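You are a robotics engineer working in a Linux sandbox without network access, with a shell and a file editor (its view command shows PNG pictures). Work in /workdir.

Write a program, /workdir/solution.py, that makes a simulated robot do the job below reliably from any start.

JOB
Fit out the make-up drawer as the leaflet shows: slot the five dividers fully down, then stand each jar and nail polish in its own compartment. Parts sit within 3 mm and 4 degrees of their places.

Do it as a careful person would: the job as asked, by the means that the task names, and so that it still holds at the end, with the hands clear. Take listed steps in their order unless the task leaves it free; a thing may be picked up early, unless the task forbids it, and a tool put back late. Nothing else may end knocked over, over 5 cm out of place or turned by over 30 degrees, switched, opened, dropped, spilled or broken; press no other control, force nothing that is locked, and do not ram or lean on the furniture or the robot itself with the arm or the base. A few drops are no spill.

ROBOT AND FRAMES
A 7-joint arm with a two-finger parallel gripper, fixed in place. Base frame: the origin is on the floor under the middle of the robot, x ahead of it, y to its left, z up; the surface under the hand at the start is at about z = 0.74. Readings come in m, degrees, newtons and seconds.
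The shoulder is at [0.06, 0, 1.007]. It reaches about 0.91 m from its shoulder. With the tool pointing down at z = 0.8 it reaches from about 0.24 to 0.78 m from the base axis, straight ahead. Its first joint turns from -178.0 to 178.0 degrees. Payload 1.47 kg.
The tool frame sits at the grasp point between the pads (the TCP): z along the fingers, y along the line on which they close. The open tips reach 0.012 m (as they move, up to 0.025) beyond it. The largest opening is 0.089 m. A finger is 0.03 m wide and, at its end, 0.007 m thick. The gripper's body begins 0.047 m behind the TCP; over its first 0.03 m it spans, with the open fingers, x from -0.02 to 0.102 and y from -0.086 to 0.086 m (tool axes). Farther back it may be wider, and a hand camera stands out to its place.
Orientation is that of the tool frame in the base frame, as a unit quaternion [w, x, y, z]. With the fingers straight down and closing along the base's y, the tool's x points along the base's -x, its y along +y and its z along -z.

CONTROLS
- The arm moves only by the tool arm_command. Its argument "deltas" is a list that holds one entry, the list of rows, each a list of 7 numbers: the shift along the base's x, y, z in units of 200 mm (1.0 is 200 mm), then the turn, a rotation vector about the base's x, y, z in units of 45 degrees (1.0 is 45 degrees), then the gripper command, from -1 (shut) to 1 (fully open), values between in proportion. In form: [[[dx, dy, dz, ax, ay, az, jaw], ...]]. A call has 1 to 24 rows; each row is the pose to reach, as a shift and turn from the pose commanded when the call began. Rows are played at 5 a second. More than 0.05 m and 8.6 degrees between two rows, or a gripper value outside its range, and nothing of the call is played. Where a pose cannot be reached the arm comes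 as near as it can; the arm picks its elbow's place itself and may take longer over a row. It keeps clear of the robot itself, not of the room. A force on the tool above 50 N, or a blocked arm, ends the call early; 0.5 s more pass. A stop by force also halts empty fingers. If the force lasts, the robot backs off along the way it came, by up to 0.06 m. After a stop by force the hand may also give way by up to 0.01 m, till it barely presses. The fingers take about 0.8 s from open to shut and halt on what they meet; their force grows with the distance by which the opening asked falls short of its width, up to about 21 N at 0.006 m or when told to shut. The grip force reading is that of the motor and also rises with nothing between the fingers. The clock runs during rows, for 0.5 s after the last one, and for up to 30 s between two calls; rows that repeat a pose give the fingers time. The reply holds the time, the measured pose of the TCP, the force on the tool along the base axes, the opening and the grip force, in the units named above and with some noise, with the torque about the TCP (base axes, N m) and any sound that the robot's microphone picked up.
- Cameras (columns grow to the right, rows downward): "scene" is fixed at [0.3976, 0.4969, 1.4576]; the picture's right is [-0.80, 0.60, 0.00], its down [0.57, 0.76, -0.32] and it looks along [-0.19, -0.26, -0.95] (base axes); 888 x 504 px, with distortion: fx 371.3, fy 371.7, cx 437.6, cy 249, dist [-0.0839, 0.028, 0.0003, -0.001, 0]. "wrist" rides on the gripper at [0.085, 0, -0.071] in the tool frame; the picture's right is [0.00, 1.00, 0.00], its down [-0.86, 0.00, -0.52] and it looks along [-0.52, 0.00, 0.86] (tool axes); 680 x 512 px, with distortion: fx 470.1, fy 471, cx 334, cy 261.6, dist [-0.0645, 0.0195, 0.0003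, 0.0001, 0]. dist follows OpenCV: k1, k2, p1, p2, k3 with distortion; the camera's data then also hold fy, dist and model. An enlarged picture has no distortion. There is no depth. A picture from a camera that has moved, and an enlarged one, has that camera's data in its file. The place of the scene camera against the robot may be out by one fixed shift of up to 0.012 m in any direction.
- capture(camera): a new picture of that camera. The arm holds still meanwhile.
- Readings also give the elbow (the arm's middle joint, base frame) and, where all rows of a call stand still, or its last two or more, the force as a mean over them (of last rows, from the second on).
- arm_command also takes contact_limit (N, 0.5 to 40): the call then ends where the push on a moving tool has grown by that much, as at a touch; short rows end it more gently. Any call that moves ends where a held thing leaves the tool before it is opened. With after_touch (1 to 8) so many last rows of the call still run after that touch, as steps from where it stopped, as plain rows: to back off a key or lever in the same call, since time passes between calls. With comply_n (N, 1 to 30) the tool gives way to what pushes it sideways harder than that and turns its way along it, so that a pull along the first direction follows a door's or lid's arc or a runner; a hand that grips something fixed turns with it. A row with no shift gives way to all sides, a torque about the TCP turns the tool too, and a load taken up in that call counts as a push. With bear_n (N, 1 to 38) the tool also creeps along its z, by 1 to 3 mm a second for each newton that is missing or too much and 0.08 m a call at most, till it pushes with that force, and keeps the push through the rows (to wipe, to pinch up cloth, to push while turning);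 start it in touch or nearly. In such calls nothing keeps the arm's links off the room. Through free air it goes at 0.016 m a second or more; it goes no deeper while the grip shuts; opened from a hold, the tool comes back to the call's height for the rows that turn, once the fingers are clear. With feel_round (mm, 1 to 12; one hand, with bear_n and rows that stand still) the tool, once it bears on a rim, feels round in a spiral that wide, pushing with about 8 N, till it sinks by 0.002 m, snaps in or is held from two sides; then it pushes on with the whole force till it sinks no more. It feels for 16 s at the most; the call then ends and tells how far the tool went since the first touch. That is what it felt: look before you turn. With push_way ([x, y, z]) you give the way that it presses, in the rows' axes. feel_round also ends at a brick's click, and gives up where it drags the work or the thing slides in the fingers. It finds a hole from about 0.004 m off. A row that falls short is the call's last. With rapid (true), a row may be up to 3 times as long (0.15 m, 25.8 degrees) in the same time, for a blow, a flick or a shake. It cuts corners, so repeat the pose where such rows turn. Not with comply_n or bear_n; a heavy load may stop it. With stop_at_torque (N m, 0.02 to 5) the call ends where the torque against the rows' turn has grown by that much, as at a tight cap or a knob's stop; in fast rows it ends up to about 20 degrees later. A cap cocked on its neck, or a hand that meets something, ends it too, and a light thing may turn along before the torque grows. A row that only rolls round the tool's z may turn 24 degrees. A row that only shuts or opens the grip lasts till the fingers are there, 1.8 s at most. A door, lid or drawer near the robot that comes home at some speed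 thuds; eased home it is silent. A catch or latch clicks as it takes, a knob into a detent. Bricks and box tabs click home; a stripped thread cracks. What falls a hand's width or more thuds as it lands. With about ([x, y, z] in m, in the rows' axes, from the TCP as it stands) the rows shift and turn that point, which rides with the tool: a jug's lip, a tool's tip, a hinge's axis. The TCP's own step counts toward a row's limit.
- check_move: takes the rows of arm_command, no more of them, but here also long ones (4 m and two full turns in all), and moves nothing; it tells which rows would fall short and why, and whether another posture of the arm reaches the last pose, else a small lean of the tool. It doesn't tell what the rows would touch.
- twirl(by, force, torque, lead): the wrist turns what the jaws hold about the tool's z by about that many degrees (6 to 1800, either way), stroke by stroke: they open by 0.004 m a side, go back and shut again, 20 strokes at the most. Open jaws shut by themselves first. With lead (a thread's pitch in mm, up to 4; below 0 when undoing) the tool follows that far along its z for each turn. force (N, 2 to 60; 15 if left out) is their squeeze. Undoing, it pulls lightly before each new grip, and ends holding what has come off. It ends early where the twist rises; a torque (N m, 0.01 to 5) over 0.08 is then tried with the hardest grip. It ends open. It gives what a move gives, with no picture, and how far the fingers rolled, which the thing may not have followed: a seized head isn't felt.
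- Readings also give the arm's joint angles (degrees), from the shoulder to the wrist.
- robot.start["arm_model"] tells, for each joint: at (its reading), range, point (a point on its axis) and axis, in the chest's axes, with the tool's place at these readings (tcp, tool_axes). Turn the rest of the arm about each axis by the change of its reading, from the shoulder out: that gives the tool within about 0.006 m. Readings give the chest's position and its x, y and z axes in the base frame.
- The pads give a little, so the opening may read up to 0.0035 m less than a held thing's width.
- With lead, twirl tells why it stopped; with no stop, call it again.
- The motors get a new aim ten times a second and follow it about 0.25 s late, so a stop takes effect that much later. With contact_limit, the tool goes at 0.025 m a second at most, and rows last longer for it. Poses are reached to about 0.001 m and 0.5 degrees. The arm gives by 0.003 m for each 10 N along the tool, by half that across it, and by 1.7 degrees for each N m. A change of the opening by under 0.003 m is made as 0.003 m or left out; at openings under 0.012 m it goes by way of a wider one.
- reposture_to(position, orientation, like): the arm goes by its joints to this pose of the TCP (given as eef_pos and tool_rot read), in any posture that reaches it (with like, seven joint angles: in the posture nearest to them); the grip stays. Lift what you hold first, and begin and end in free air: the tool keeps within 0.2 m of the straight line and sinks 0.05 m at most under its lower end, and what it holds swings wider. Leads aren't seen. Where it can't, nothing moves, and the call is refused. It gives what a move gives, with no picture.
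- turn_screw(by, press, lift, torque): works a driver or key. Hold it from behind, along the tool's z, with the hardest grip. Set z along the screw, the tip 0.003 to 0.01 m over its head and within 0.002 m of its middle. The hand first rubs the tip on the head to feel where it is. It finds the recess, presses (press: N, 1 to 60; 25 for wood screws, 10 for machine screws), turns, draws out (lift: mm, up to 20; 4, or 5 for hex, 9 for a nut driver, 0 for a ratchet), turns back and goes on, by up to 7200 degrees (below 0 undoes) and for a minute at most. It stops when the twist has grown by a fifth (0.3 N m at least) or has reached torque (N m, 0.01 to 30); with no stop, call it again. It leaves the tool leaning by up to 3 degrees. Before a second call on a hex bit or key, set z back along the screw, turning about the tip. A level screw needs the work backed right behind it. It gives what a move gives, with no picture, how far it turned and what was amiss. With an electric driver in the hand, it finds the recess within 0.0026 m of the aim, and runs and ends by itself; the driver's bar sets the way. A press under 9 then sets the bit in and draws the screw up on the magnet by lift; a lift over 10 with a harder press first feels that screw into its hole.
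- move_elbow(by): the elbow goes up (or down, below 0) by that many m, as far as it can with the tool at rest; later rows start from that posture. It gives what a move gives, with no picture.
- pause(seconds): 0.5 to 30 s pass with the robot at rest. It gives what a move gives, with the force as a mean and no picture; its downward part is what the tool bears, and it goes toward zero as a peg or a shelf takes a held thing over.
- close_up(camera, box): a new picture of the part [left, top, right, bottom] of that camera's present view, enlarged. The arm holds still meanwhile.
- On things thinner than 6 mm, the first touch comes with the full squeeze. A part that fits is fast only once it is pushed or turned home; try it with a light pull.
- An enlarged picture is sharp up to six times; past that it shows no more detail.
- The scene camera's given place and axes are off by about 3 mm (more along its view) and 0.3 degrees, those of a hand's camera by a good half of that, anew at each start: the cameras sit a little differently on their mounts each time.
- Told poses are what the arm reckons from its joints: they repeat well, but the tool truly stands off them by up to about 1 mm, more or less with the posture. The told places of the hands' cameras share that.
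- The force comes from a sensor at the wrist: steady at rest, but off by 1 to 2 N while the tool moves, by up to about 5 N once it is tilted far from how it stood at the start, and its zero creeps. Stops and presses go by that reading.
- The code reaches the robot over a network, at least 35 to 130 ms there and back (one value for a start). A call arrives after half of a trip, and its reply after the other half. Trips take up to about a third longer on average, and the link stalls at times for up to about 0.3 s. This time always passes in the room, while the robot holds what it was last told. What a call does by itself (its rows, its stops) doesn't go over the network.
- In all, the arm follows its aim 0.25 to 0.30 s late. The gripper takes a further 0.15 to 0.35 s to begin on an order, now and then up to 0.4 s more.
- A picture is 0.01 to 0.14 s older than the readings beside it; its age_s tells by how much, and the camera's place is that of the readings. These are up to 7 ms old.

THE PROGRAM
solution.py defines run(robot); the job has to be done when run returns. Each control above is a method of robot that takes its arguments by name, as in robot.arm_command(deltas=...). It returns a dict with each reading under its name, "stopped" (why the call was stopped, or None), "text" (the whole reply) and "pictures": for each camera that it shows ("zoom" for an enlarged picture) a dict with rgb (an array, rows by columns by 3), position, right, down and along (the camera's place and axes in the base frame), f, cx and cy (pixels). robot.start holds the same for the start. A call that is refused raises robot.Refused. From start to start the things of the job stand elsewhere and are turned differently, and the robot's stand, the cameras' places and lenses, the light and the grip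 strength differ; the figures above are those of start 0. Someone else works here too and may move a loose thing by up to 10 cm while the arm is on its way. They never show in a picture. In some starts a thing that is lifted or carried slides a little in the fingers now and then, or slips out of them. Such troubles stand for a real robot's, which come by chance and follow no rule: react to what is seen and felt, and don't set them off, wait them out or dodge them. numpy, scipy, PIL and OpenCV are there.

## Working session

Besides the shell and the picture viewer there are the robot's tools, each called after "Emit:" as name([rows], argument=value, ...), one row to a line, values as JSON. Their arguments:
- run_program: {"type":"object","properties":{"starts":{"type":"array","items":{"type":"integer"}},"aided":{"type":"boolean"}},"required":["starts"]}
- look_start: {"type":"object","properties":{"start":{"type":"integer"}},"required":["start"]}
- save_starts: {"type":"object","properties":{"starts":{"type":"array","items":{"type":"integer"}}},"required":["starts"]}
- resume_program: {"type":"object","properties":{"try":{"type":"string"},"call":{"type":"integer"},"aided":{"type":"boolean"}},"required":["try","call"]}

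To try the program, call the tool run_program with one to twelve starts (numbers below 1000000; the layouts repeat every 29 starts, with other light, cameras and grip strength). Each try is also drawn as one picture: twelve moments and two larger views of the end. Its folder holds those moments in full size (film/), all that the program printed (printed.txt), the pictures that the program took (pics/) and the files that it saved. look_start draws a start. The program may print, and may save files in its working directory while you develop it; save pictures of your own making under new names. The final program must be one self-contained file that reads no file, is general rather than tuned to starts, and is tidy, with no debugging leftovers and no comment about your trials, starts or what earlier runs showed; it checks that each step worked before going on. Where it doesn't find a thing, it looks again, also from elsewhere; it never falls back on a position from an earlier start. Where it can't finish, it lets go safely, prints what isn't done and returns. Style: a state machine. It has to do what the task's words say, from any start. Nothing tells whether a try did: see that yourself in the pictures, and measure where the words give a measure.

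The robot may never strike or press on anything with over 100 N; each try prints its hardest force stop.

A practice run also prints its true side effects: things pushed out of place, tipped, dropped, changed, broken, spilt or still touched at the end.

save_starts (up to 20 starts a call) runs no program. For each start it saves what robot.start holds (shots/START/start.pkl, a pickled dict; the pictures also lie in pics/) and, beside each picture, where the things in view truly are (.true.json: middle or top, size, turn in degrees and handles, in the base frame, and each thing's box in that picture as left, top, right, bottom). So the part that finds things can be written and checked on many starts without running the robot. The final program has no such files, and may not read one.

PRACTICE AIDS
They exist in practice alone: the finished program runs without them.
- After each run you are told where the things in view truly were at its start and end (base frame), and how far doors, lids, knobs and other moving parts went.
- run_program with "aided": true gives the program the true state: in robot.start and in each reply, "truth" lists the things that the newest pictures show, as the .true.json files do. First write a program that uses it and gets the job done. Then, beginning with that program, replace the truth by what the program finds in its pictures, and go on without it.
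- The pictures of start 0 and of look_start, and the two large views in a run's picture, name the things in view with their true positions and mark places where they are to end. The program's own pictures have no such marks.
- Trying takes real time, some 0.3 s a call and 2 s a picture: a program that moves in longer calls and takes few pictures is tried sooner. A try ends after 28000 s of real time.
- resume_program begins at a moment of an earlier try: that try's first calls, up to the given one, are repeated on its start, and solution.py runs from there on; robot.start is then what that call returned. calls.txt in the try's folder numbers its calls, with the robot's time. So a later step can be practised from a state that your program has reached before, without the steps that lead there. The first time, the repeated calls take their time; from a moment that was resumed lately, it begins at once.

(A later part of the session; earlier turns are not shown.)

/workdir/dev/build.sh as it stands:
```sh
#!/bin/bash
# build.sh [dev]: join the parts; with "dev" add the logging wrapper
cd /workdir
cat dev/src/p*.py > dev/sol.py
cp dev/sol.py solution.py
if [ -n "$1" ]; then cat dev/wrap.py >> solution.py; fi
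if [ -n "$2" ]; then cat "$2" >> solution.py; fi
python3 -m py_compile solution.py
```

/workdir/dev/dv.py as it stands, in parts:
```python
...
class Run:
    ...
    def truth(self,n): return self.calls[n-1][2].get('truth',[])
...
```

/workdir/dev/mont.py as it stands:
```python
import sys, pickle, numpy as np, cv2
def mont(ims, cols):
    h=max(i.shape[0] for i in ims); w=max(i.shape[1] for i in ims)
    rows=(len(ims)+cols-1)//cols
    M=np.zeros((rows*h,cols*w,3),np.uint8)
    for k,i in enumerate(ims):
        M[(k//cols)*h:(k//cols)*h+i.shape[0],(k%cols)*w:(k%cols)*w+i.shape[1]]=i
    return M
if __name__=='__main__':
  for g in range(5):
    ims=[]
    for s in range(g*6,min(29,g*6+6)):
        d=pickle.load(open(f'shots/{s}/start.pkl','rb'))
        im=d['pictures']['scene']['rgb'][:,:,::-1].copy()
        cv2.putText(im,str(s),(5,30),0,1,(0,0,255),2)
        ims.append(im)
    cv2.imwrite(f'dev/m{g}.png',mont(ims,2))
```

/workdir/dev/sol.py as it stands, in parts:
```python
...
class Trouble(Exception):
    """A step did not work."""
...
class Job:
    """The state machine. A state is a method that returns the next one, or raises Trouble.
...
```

View /workdir/dev/m0.png

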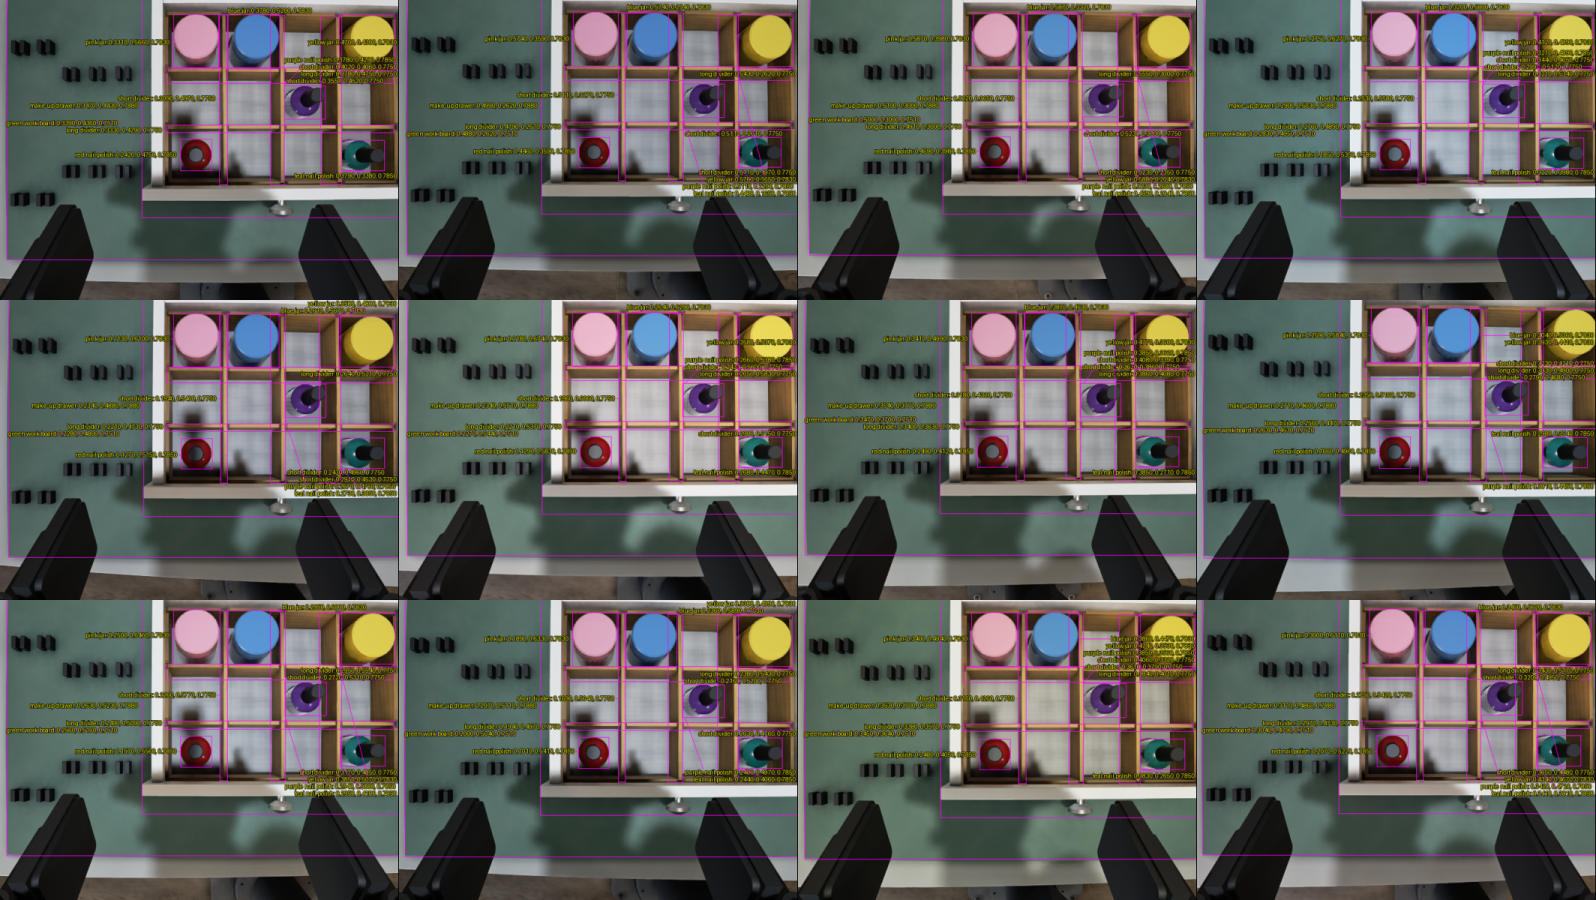

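View /workdir/runs/033_start415/film.png

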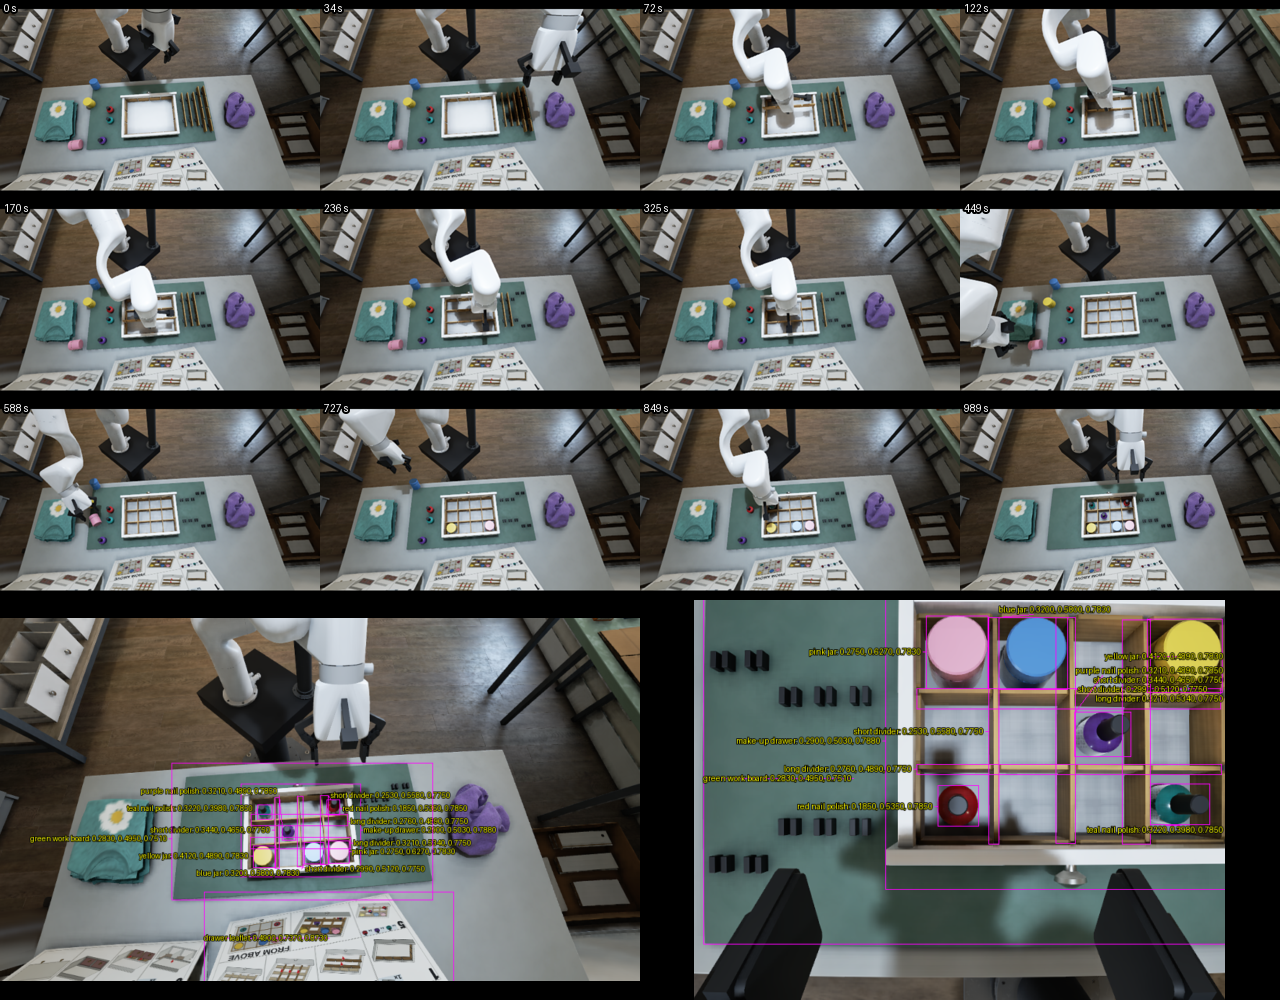

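```bash
cd /workdir; cat dev/xdrop.py | head -40; cat dev/x5.py; cat dev/lr.sh; cat > dev/xgive.py <<'E'


# ======== practice only: everything fails while a divider is held
def _failing(self):
    raise Trouble('made to fail')


Job.carry_divider = Job.recover = _failing
Job.MOST_TROUBLES = 1
E
dev/build.sh dev dev/xgive.py
```

```text
# ======== practice only: let go of a divider at a random moment
_play = Arm.play
_DROP = {'job': None, 'left': None, 'seen': set(), 'rng': None}


def _drop_play(self, path, **options):
    job = _DROP['job']
    if job and job.hold is not None and job.part in job.dividers:
        k = job.dividers.index(job.part)
        if k in _DROP['which'] and k not in _DROP['seen']:
            rng = _DROP['rng']
            if _DROP['left'] is None:
                _DROP['left'] = int(rng.integers(4, 13) if rng.random() < 0.55 else rng.integers(13, 34))
            if _DROP['left'] < len(path):
                n = _DROP['left']
                _DROP['left'] = None
                _DROP['seen'].add(k)
                part = path[max(0, n - 19):n + 3]
                if n > 19:
                    _play(self, path[:n - 19])
                rows = [[*((p[:3, 3] - self.aim[:3, 3]) / 0.2), *(turn_vector(p[:3, :3] @ self.aim[:3, :3].T) / (45 * DEG)),
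                         -1.0 if i < min(n, 19) - 1 else -0.72] for i, p in enumerate(part)]
                self.reading = self.robot.arm_command(deltas=[np.array(rows).tolist()])
                self.aim = self.pose
                self.asked = 0.012
                note('DROPPED', k, self.pose)
                return 'let go: the held thing left the tool'
            _DROP['left'] -= len(path)
    return _play(self, path, **options)


Arm.play = _drop_play
_init = Job.__init__


def _drop_init(self, robot):
    _init(self, robot)
    _DROP['job'] = self
WHICH = lambda rng: {0, 1, 2, 3, 4}
Job.survey_items = lambda self: self.withdraw
Job.report = lambda self: print('dividers done', [d.done for d in self.dividers], len(self.troubles))
#!/bin/bash
# lr.sh dir: the rescue-related lines
grep -E "DROPPED|stray|TROUBLE|rescue|laid|gripped|seated|pressed|STOP|REFUSED|Error|shove" runs/$1/log.txt | grep -v "let go" | sed -E 's/ sig \[[^]]*\]//; s/ +/ /g; s/ T\[[^]]*\]//; s/\.[0-9]+ tilt/ tilt/g; s/([0-9]{2})\.[0-9]*/\1/g' | tail -n +${3:-1} | head -${2:-40} | cut -c1-${4:-230}
```

Emit:
run_program(starts=[2], aided=true)

```text
start 2: the program ran to its end; ended at 60 s after 36 calls; force stops 0; side effects: none; picture: runs/034_start2/film.png
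truly, at the start (base frame, m): make-up drawer middle [0.292, 0.442, 0.788], turned -45.0 degrees; long divider middle [0.056, 0.665, 0.769], turned 45.0 degrees; long divider middle [0.08, 0.641, 0.769], turned 45.0 degrees; short divider middle [0.104, 0.617, 0.769], turned 45.0 degrees; short divider middle [0.128, 0.593, 0.769], turned 45.0 degrees; short divider middle [0.151, 0.569, 0.769], turned 45.0 degrees; pink jar middle [0.604, 0.308, 0.777], turned 31.0 degrees; blue jar middle [0.381, 0.091, 0.777], turned -50.0 degrees; yellow jar middle [0.481, 0.252, 0.777], turned -135.0 degrees; red nail polish middle [0.472, 0.355, 0.779], turned 62.0 degrees; purple nail polish middle [0.521, 0.441, 0.779], turned -144.0 degrees; teal nail polish middle [0.364, 0.178, 0.779], turned -140.0 degrees; green work board middle [0.285, 0.435, 0.751], turned -45.0 degrees; drawer leaflet middle [0.515, 0.671, 0.873], turned -40.0 degrees
truly, at the end (base frame, m): make-up drawer middle [0.292, 0.442, 0.788], turned -45.0 degrees; long divider middle [0.057, 0.666, 0.769], turned 45.0 degrees; long divider middle [0.08, 0.641, 0.769], turned 45.0 degrees; short divider middle [0.104, 0.617, 0.769], turned 45.0 degrees; short divider middle [0.128, 0.593, 0.769], turned 45.0 degrees; short divider middle [0.151, 0.569, 0.769], turned 45.0 degrees; pink jar middle [0.604, 0.308, 0.777], turned 31.0 degrees; blue jar middle [0.381, 0.091, 0.777], turned -50.0 degrees; yellow jar middle [0.481, 0.252, 0.777], turned -135.0 degrees; red nail polish middle [0.472, 0.355, 0.779], turned 62.0 degrees; purple nail polish middle [0.521, 0.441, 0.779], turned -144.0 degrees; teal nail polish middle [0.364, 0.178, 0.779], turned -140.0 degrees; purple t-shirt middle [-0.056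, 0.803, 0.773], its own corners (two of the hem, then the upper outer ends) [[0.0, 0.779, 0.741], [-0.069, 0.781, 0.741], [-0.123, 0.886, 0.744], [-0.05, 0.849, 0.741]], the middle of its top edge [-0.043, 0.833, 0.802], 18% lying open; green work board middle [0.285, 0.435, 0.751], turned -45.0 degrees
Trouble in carry_divider (long divider): made to fail
Trouble in recover (long divider): made to fail
Trouble in recover (long divider): made to fail
Trouble in recover (long divider): made to fail
Trouble in recover (long divider): made to fail
Not in place: long divider, long divider, short divider, short divider, short divider, pink jar, yellow jar, blue jar, teal nail polish, purple nail polish, red nail polish
```

```bash
cd /workdir; sed -i 's/len(self.troubles)/self.troubles/' dev/x5.py; cat dev/xdrop.py dev/x5.py > /tmp/extra.py; dev/build.sh dev /tmp/extra.py; tail -12 solution.py
```

```text
def _drop_init(self, robot):
    _init(self, robot)
    _DROP['job'] = self
    _DROP['rng'] = rng = np.random.default_rng(int(robot.start['pictures']['scene']['rgb'].astype(np.int64).sum()))
    _DROP['which'] = WHICH(rng)


Job.__init__ = _drop_init
WHICH = lambda rng: {0, 1, 2, 3, 4}
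Job.survey_items = lambda self: self.withdraw
Job.report = lambda self: print('dividers done', [d.done for d in self.dividers], self.troubles)
```

Emit:
run_program(starts=[2,6,13,19], aided=true)

```text
start 2: the program ran to its end; ended at 707 s after 281 calls; force stops 0; side effects: none; picture: runs/035_start2/film.png
truly, at the start (base frame, m): make-up drawer middle [0.292, 0.442, 0.788], turned -45.0 degrees; long divider middle [0.056, 0.665, 0.769], turned 45.0 degrees; long divider middle [0.08, 0.641, 0.769], turned 45.0 degrees; short divider middle [0.104, 0.617, 0.769], turned 45.0 degrees; short divider middle [0.128, 0.593, 0.769], turned 45.0 degrees; short divider middle [0.151, 0.569, 0.769], turned 45.0 degrees; pink jar middle [0.604, 0.308, 0.777], turned 31.0 degrees; blue jar middle [0.381, 0.091, 0.777], turned -50.0 degrees; yellow jar middle [0.481, 0.252, 0.777], turned -135.0 degrees; red nail polish middle [0.472, 0.355, 0.779], turned 62.0 degrees; purple nail polish middle [0.521, 0.441, 0.779], turned -144.0 degrees; teal nail polish middle [0.364, 0.178, 0.779], turned -140.0 degrees; green work board middle [0.285, 0.435, 0.751], turned -45.0 degrees; drawer leaflet middle [0.515, 0.671, 0.873], turned -40.0 degrees
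truly, at the end (base frame, m): make-up drawer middle [0.292, 0.442, 0.788], turned -45.0 degrees; long divider middle [0.057, 0.722, 0.747], turned 45.0 degrees; long divider middle [0.278, 0.428, 0.775], turned 135.0 degrees; short divider middle [0.104, 0.617, 0.769], turned 45.0 degrees; short divider middle [0.128, 0.593, 0.769], turned 45.0 degrees; short divider middle [0.151, 0.569, 0.769], turned 45.0 degrees; pink jar middle [0.604, 0.308, 0.777], turned 31.0 degrees; blue jar middle [0.381, 0.091, 0.777], turned -50.0 degrees; yellow jar middle [0.481, 0.252, 0.777], turned -135.0 degrees; red nail polish middle [0.472, 0.355, 0.779], turned 62.0 degrees; purple nail polish middle [0.521, 0.441, 0.779], turned -144.0 degrees; teal nail polish middle [0.364, 0.178, 0.779], turned -140.0 degrees; purple t-shirt middle [-0.056, 0.803, 0.773], its own corners (two of the hem, then the upper outer ends) [[0.0, 0.779, 0.741], [-0.069, 0.781, 0.741], [-0.123, 0.886, 0.744], [-0.05, 0.849, 0.741]], the middle of its top edge [-0.043, 0.833, 0.802], 18% lying open; green work board middle [0.285, 0.435, 0.751], turned -45.0 degrees; drawer leaflet middle [0.515, 0.671, 0.873], turned -40.0 degrees
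Trouble in carry_divider (long divider): let go: the held thing left the tool
Trouble in slot_divider (long divider): let go: the held thing left the tool
Trouble in plan_rescue (long divider): there is no way to take a fallen divider
Trouble in plan_rescue (long divider): there is no way to take a fallen divider
Trouble in plan_rescue (long divider): there is no way to take a fallen divider
Trouble in plan_rescue (long divider): there is no way to take a fallen divider
Trouble in plan_rescue (long divider): there is no way to take a fallen divider
Trouble in plan_rescue (long divider): there is no way to take a fallen divider
Trouble in plan_rescue (long divider): there is no way to take a fallen divider
Trouble in plan_rescue (long divider): there is no way to take a fallen divider
Trouble in plan_rescue (long divider): there is no way to take a fallen divider
Trouble in plan_rescue (long divider): there is no way to take a fallen divider
Trouble in plan_rescue (long divider): there is no way to take a fallen divider
Trouble in plan_rescue (long divider): there is no way to take a fallen divider
Trouble in plan_rescue (long divider): there is no way to take a fallen divider
Trouble in plan_rescue (long divider): there is no way to take a fallen divider
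Trouble in plan_rescue (long divider): there is no way to take a fallen divider
Trouble in plan_rescue (long divider): there is no way to take a fallen divider
Trouble in plan_rescue (long divider): there is no way to take a fallen divider
Trouble in plan_rescue (long divider): there is no way to take a fallen divider
Trouble in plan_rescue (long divider): there is no way to take a fallen divider
Trouble in plan_rescue (long divider): there is no way to take a fallen divider
Trouble in plan_rescue (long divider): there is no way to take a fallen divider
Trouble in plan_rescue (long divider): there is no way to take a fallen divider
Trouble in plan_rescue (long divider): there is no way to take a fallen divider
Trouble in plan_rescue (long divider): there is no way to take a fallen divider
Trouble in plan_rescue (long divider): there is no way to take a fallen divider
Trouble in plan_rescue (long divider): there is no way to take a fallen divider
Trouble in plan_rescue (long divider): there is no way to take a fallen divider
Trouble in plan_rescue (long divider): there is no way to take a fallen divider
dividers done [False, False, False, False, False] 30

start 6: the program ran to its end; ended at 853 s after 535 calls; force stops 0; side effects: none; picture: runs/035_start6/film.png
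truly, at the start (base frame, m): make-up drawer middle [0.346, 0.443, 0.788], turned -45.0 degrees; long divider middle [0.108, 0.664, 0.769], turned 45.0 degrees; long divider middle [0.132, 0.64, 0.769], turned 45.0 degrees; short divider middle [0.156, 0.616, 0.769], turned 45.0 degrees; short divider middle [0.181, 0.592, 0.769], turned 45.0 degrees; short divider middle [0.205, 0.568, 0.769], turned 45.0 degrees; pink jar middle [0.655, 0.284, 0.777], turned -140.0 degrees; blue jar middle [0.453, 0.136, 0.777], turned 55.0 degrees; yellow jar middle [0.226, 0.319, 0.777], turned -111.0 degrees; red nail polish middle [0.449, 0.262, 0.779], turned 10.0 degrees; purple nail polish middle [0.623, 0.374, 0.779], turned -153.0 degrees; teal nail polish middle [0.555, 0.359, 0.779], turned 42.0 degrees; green work board middle [0.339, 0.436, 0.751], turned -45.0 degrees
truly, at the end (base frame, m): make-up drawer middle [0.347, 0.443, 0.788], turned -45.0 degrees; long divider middle [0.333, 0.429, 0.775], turned -45.0 degrees; long divider middle [0.378, 0.474, 0.775], turned 135.0 degrees; short divider middle [0.309, 0.497, 0.775], turned 45.0 degrees; short divider middle [0.356, 0.451, 0.775], turned 45.0 degrees; short divider middle [0.402, 0.406, 0.775], turned 45.0 degrees; pink jar middle [0.655, 0.284, 0.777], turned -140.0 degrees; blue jar middle [0.453, 0.136, 0.777], turned 55.0 degrees; yellow jar middle [0.226, 0.319, 0.777], turned -111.0 degrees; red nail polish middle [0.449, 0.262, 0.779], turned 10.0 degrees; purple nail polish middle [0.623, 0.374, 0.779], turned -153.0 degrees; teal nail polish middle [0.555, 0.359, 0.779], turned 42.0 degrees; green work board middle [0.339, 0.436, 0.751], turned -45.0 degrees; drawer leaflet middle [0.552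, 0.655, 0.873], turned -48.0 degrees
Trouble in carry_divider (long divider): let go: the held thing left the tool
Trouble in pick_divider (long divider): let go: the held thing left the tool
Trouble in slot_divider (short divider): let go: the held thing left the tool
Trouble in carry_divider (short divider): let go: the held thing left the tool
Trouble in slot_divider (short divider): let go: the held thing left the tool
dividers done [np.True_, np.True_, np.True_, np.True_, np.True_] 5

start 13: the program ran to its end; ended at 956 s after 584 calls; force stops 0; side effects: none; picture: runs/035_start13/film.png
truly, at the start (base frame, m): make-up drawer middle [0.271, 0.46, 0.788], turned -47.0 degrees; long divider middle [0.041, 0.691, 0.769], turned 43.0 degrees; long divider middle [0.065, 0.666, 0.769], turned 43.0 degrees; short divider middle [0.088, 0.641, 0.769], turned 43.0 degrees; short divider middle [0.111, 0.616, 0.769], turned 43.0 degrees; short divider middle [0.134, 0.591, 0.769], turned 43.0 degrees; pink jar middle [0.565, 0.31, 0.777], turned 32.0 degrees; blue jar middle [0.381, 0.103, 0.777], turned 132.0 degrees; yellow jar middle [0.476, 0.192, 0.777], turned -62.0 degrees; red nail polish middle [0.449, 0.329, 0.779], turned 113.0 degrees; purple nail polish middle [0.528, 0.405, 0.779], turned 15.0 degrees; teal nail polish middle [0.4, 0.276, 0.779], turned -35.0 degrees; folded teal t-shirt middle [0.631, 0.09, 0.771], turned -44.0 degrees; folded teal t-shirt middle [0.634, 0.099, 0.75], turned -46.0 degrees
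truly, at the end (base frame, m): make-up drawer middle [0.271, 0.46, 0.788], turned -47.0 degrees; long divider middle [0.257, 0.446, 0.775], turned 133.0 degrees; long divider middle [0.303, 0.49, 0.775], turned 133.0 degrees; short divider middle [0.235, 0.515, 0.775], turned 43.0 degrees; short divider middle [0.28, 0.468, 0.775], turned 43.0 degrees; short divider middle [0.324, 0.42, 0.775], turned 43.0 degrees; pink jar middle [0.565, 0.31, 0.777], turned 32.0 degrees; blue jar middle [0.381, 0.103, 0.777], turned 132.0 degrees; yellow jar middle [0.477, 0.192, 0.777], turned -62.0 degrees; red nail polish middle [0.449, 0.329, 0.779], turned 113.0 degrees; purple nail polish middle [0.528, 0.405, 0.779], turned 15.0 degrees; teal nail polish middle [0.4, 0.276, 0.779], turned -35.0 degrees; green work board middle [0.263, 0.453, 0.751], turned -47.0 degrees; drawer leaflet middle [0.45, 0.735, 0.873], turned -38.0 degrees
Trouble in carry_divider (long divider): let go: the held thing left the tool
Trouble in carry_divider (long divider): let go: the held thing left the tool
Trouble in set_fallen (short divider): let go: the held thing left the tool
Trouble in slot_divider (short divider): let go: the held thing left the tool
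Trouble in pick_divider (short divider): let go: the held thing left the tool
dividers done [np.True_, np.True_, np.True_, np.True_, np.True_] 5

start 19: the program ran to its end; ended at 1223 s after 247 calls; force stops 0; side effects: none; picture: runs/035_start19/film.png
truly, at the start (base frame, m): make-up drawer middle [0.232, 0.504, 0.788], turned -45.0 degrees; long divider middle [-0.005, 0.727, 0.769], turned 45.0 degrees; long divider middle [0.019, 0.703, 0.769], turned 45.0 degrees; short divider middle [0.043, 0.679, 0.769], turned 45.0 degrees; short divider middle [0.068, 0.655, 0.769], turned 45.0 degrees; short divider middle [0.092, 0.631, 0.769], turned 45.0 degrees; pink jar middle [0.574, 0.362, 0.777], turned -138.0 degrees; blue jar middle [0.174, 0.327, 0.777], turned 156.0 degrees; yellow jar middle [0.316, 0.166, 0.777], turned -166.0 degrees; red nail polish middle [0.401, 0.369, 0.779], turned -49.0 degrees; purple nail polish middle [0.478, 0.461, 0.779], turned 35.0 degrees; teal nail polish middle [0.342, 0.305, 0.779], turned 172.0 degrees; folded teal t-shirt middle [0.596, 0.125, 0.771], turned -44.0 degrees; folded teal t-shirt middle [0.599, 0.134, 0.75], turned -46.0 degrees; green work board middle [0.225, 0.497, 0.751], turned -45.0 degrees; chest leaflet middle [0.805, 0.437, 0.873], turned -45.0 degrees
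truly, at the end (base frame, m): make-up drawer middle [0.232, 0.504, 0.788], turned -45.0 degrees; long divider middle [0.211, 0.508, 0.79], turned 116.0 degrees; long divider middle [0.02, 0.703, 0.769], turned 45.0 degrees; short divider middle [0.043, 0.679, 0.769], turned 45.0 degrees; short divider middle [0.068, 0.655, 0.769], turned 45.0 degrees; short divider middle [0.092, 0.631, 0.769], turned 45.0 degrees; pink jar middle [0.574, 0.362, 0.777], turned -138.0 degrees; blue jar middle [0.174, 0.327, 0.777], turned 156.0 degrees; yellow jar middle [0.316, 0.166, 0.777], turned -166.0 degrees; red nail polish middle [0.401, 0.369, 0.779], turned -49.0 degrees; purple nail polish middle [0.478, 0.461, 0.779], turned 35.0 degrees; teal nail polish middle [0.342, 0.305, 0.779], turned 172.0 degrees; green work board middle [0.225, 0.497, 0.751], turned -45.0 degrees; drawer leaflet middle [0.452, 0.74, 0.873], turned -53.0 degrees
Trouble in carry_divider (long divider): let go: the held thing left the tool
Trouble in carry_divider (long divider): let go: the held thing left the tool
Trouble in plan_rescue (long divider): there is no way to take a fallen divider
Trouble in plan_rescue (long divider): there is no way to take a fallen divider
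Trouble in plan_rescue (long divider): there is no way to take a fallen divider
Trouble in plan_rescue (long divider): there is no way to take a fallen divider
Trouble in plan_rescue (long divider): there is no way to take a fallen divider
Trouble in plan_rescue (long divider): there is no way to take a fallen divider
Trouble in plan_rescue (long divider): there is no way to take a fallen divider
Trouble in plan_rescue (long divider): there is no way to take a fallen divider
Trouble in plan_rescue (long divider): there is no way to take a fallen divider
Trouble in plan_rescue (long divider): there is no way to take a fallen divider
Trouble in plan_rescue (long divider): there is no way to take a fallen divider
Trouble in plan_rescue (long divider): there is no way to take a fallen divider
Trouble in plan_rescue (long divider): there is no way to take a fallen divider
Trouble in plan_rescue (long divider): there is no way to take a fallen divider
Trouble in plan_rescue (long divider): there is no way to take a fallen divider
Trouble in plan_rescue (long divider): there is no way to take a fallen divider
Trouble in plan_rescue (long divider): there is no way to take a fallen divider
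Trouble in plan_rescue (long divider): there is no way to take a fallen divider
Trouble in plan_rescue (long divider): there is no way to take a fallen divider
Trouble in plan_rescue (long divider): there is no way to take a fallen divider
Trouble in plan_rescue (long divider): there is no way to take a fallen divider
Trouble in plan_rescue (long divider): there is no way to take a fallen divider
Trouble in plan_rescue (long divider): there is no way to take a fallen divider
Trouble in plan_rescue (long divider): there is no way to take a fallen divider
Trouble in plan_rescue (long divider): there is no way to take a fallen divider
Trouble in plan_rescue (long divider): there is no way to take a fallen divider
Trouble in plan_rescue (long divider): there is no way to take a fallen divider
Trouble in plan_rescue (long divider): there is no way to take a fallen divider
dividers done [False, False, False, False, False] 30
```

```bash
cd /workdir; cp dev/final_033.py solution.py; for s in 2 19; do echo == $s; dev/lr.sh 035_start$s 14 1 200; done; python3 - <<'E'
import sys; sys.path.insert(0,'/workdir/dev')
from dv import *
ims=[]
for s in (2,19):
    r=Run('runs/035_start%d'%s); ns=sorted(r.files)[-3:]
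    ims.append(np.hstack([cv2.resize(cv2.imread(r.files[n]),(510,384)) for n in ns]))
    print([ (t['centre'],t['yaw'],t.get('tilt')) for t in r.truth(ns[0]) if t['name']=='long divider'])
cv2.imwrite('dev/m0.png',np.vstack(ims))
E
```

```text
== 2
[31] gripped R([ 55 663 794] F[-0.3, -0.2, 0.1] w3.8 ff24 )
[34] DROPPED 0 P([ 55 663 889] yaw 44 tilt 179)
[42] stray Fit([ 33 688 747] yaw -135 tilt 108 sup 0.90 n 260) [ 0.0025 0.9459 -0.3244]
[42] == plan_rescue long divider
[52] gripped R([ 79 639 793] F[-0.3, -0.3, 0.0] w3.8 ff25 )
[59] DROPPED 1 P([278 426 887] yaw 134 tilt 179)
[67] stray Fit([ 33 687 748 ] yaw -135 tilt 108 sup 0.80 n 269) [-0.0071 0.9465 -0.3226]
[67] == plan_rescue long divider
[67] shove P([-79 589 774] yaw 44 tilt 166) P([-45 623 774] yaw 44 tilt 166)
[83] stray Fit([ 56 720 747] yaw 44 tilt 105 sup 0.82 n 207) [-0.0024 -0.9645 -0.2641]
[83] == plan_rescue long divider
[83] TROUBLE plan_rescue there is no way to take a fallen divider
[90] stray Fit([ 57 721 747] yaw 44 tilt 107 sup 0.86 n 213) [-0.0191 -0.9543 -0.2981]
[90] == plan_rescue long divider
== 19
[34] gripped R([ -6.6 725 793] F[0.2, 0.0, -0.2] w4.0 ff25 )
[39] DROPPED 0 P([211 494 889] yaw 131 tilt 172)
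[47] stray Fit([209 507 789 ] yaw 115 tilt 95 sup 0.64 n 196) [ 0.2393 0.9661 -0.097 ]
[47] == plan_rescue long divider
[60] gripped R([ 18 702 793] F[0.1, -0.2, 0.0] w4.0 ff25 )
[63] DROPPED 1 P([ 18 701 889] yaw 44 tilt 179)
[72] stray Fit([202 522 793] yaw -64 tilt 83 sup 0.50 n 159) [-0.2389 0.9648 0.1099]
[78] stray Fit([208 507 789 ] yaw -64 tilt 93 sup 0.74 n 211) [-0.2381 -0.9691 -0.0647]
[78] == plan_rescue long divider
[78] TROUBLE plan_rescue there is no way to take a fallen divider
[84] stray Fit([209 507 789] yaw 115 tilt 94 sup 0.61 n 190) [ 0.2386 0.9679 -0.0788]
[84] == plan_rescue long divider
[84] TROUBLE plan_rescue there is no way to take a fallen divider
[90] stray Fit([209 507 789] yaw 115 tilt 96 sup 0.79 n 255) [ 0.2396 0.9648 -0.1082]
[([0.057, 0.722, 0.747], 45.0, 105), ([0.278, 0.428, 0.775], 135.0, 0)]
[([0.211, 0.508, 0.79], 116.0, 95), ([0.02, 0.703, 0.769], 45.0, 0)]
```

View /workdir/dev/m0.png

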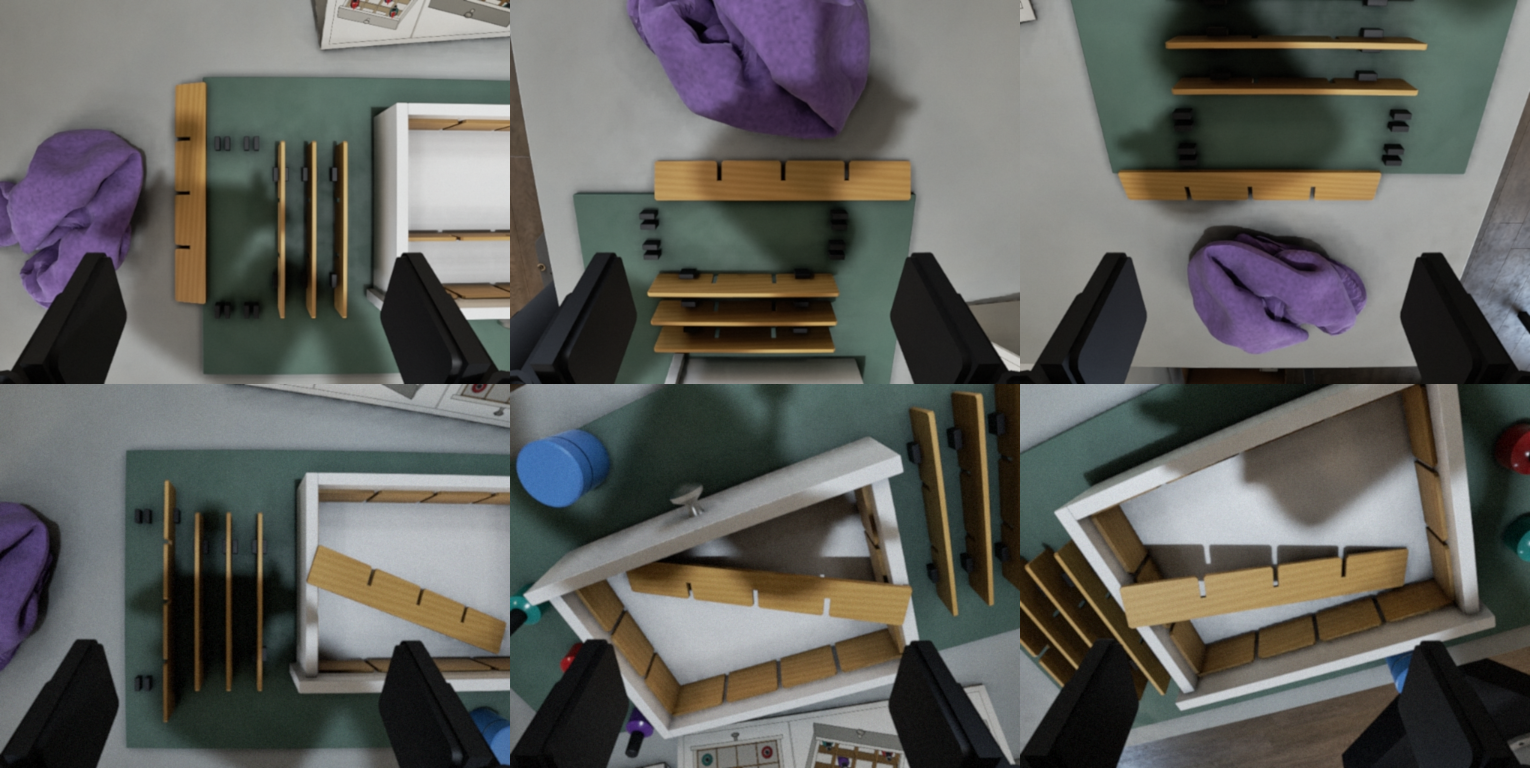

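```bash
cd /workdir; cmp solution.py dev/final_033.py && echo same; wc -l solution.py dev/src/*.py; ls; ls dev
```

```text
same
  2270 solution.py
   267 dev/src/p1_base.py
   390 dev/src/p2_vision.py
   248 dev/src/p3_find.py
   294 dev/src/p4_arm.py
   345 dev/src/p5_plan.py
    82 dev/src/p6_slot.py
   676 dev/src/p7_job.py
  4572 total
__pycache__
dev
pics
runs
shots
solution.py
start0
a1.py
a2.py
a3.py
a4.py
a5.py
a6.py
a7.py
a8.py
b1.py
b10.py
b11.py
b2.py
b3.py
b4.py
b5.py
b6.py
b7.py
b8.py
b9.py
build.sh
c1.py
c2.py
c3.py
c4.py
c5.py
c6.py
c7.py
c8.py
cases.py
crop.py
d1.py
d2.py
d3.py
data.py
dv.py
e1.py
e2.py
e3.py
e4.py
e5.py
e6.py
ev.py
ev2.py
ev3.py
f1.py
final.sh
final_032.py
final_033.py
g1.py
g2.py
g3.py
g4.py
g5.py
kin0.py
lg.sh
li.py
lib0.py
lr.sh
m0.png
m1.png
m2.png
m3.png
m4.png
meas.py
mkresume.py
mont.py
placed.pkl
rect.py
sol.py
src
src_old
src_old2
src_old3
src_old4
src_old5
src_old6
src_old7
src_old8
src_old9
t1.py
t2.py
t3.py
t4.py
t5.py
t6.py
vis0.py
wrap.py
x1.py
x2.py
x3.py
x4.py
x5.py
xb.sh
xdrop.py
xgive.py
xitem.py
```

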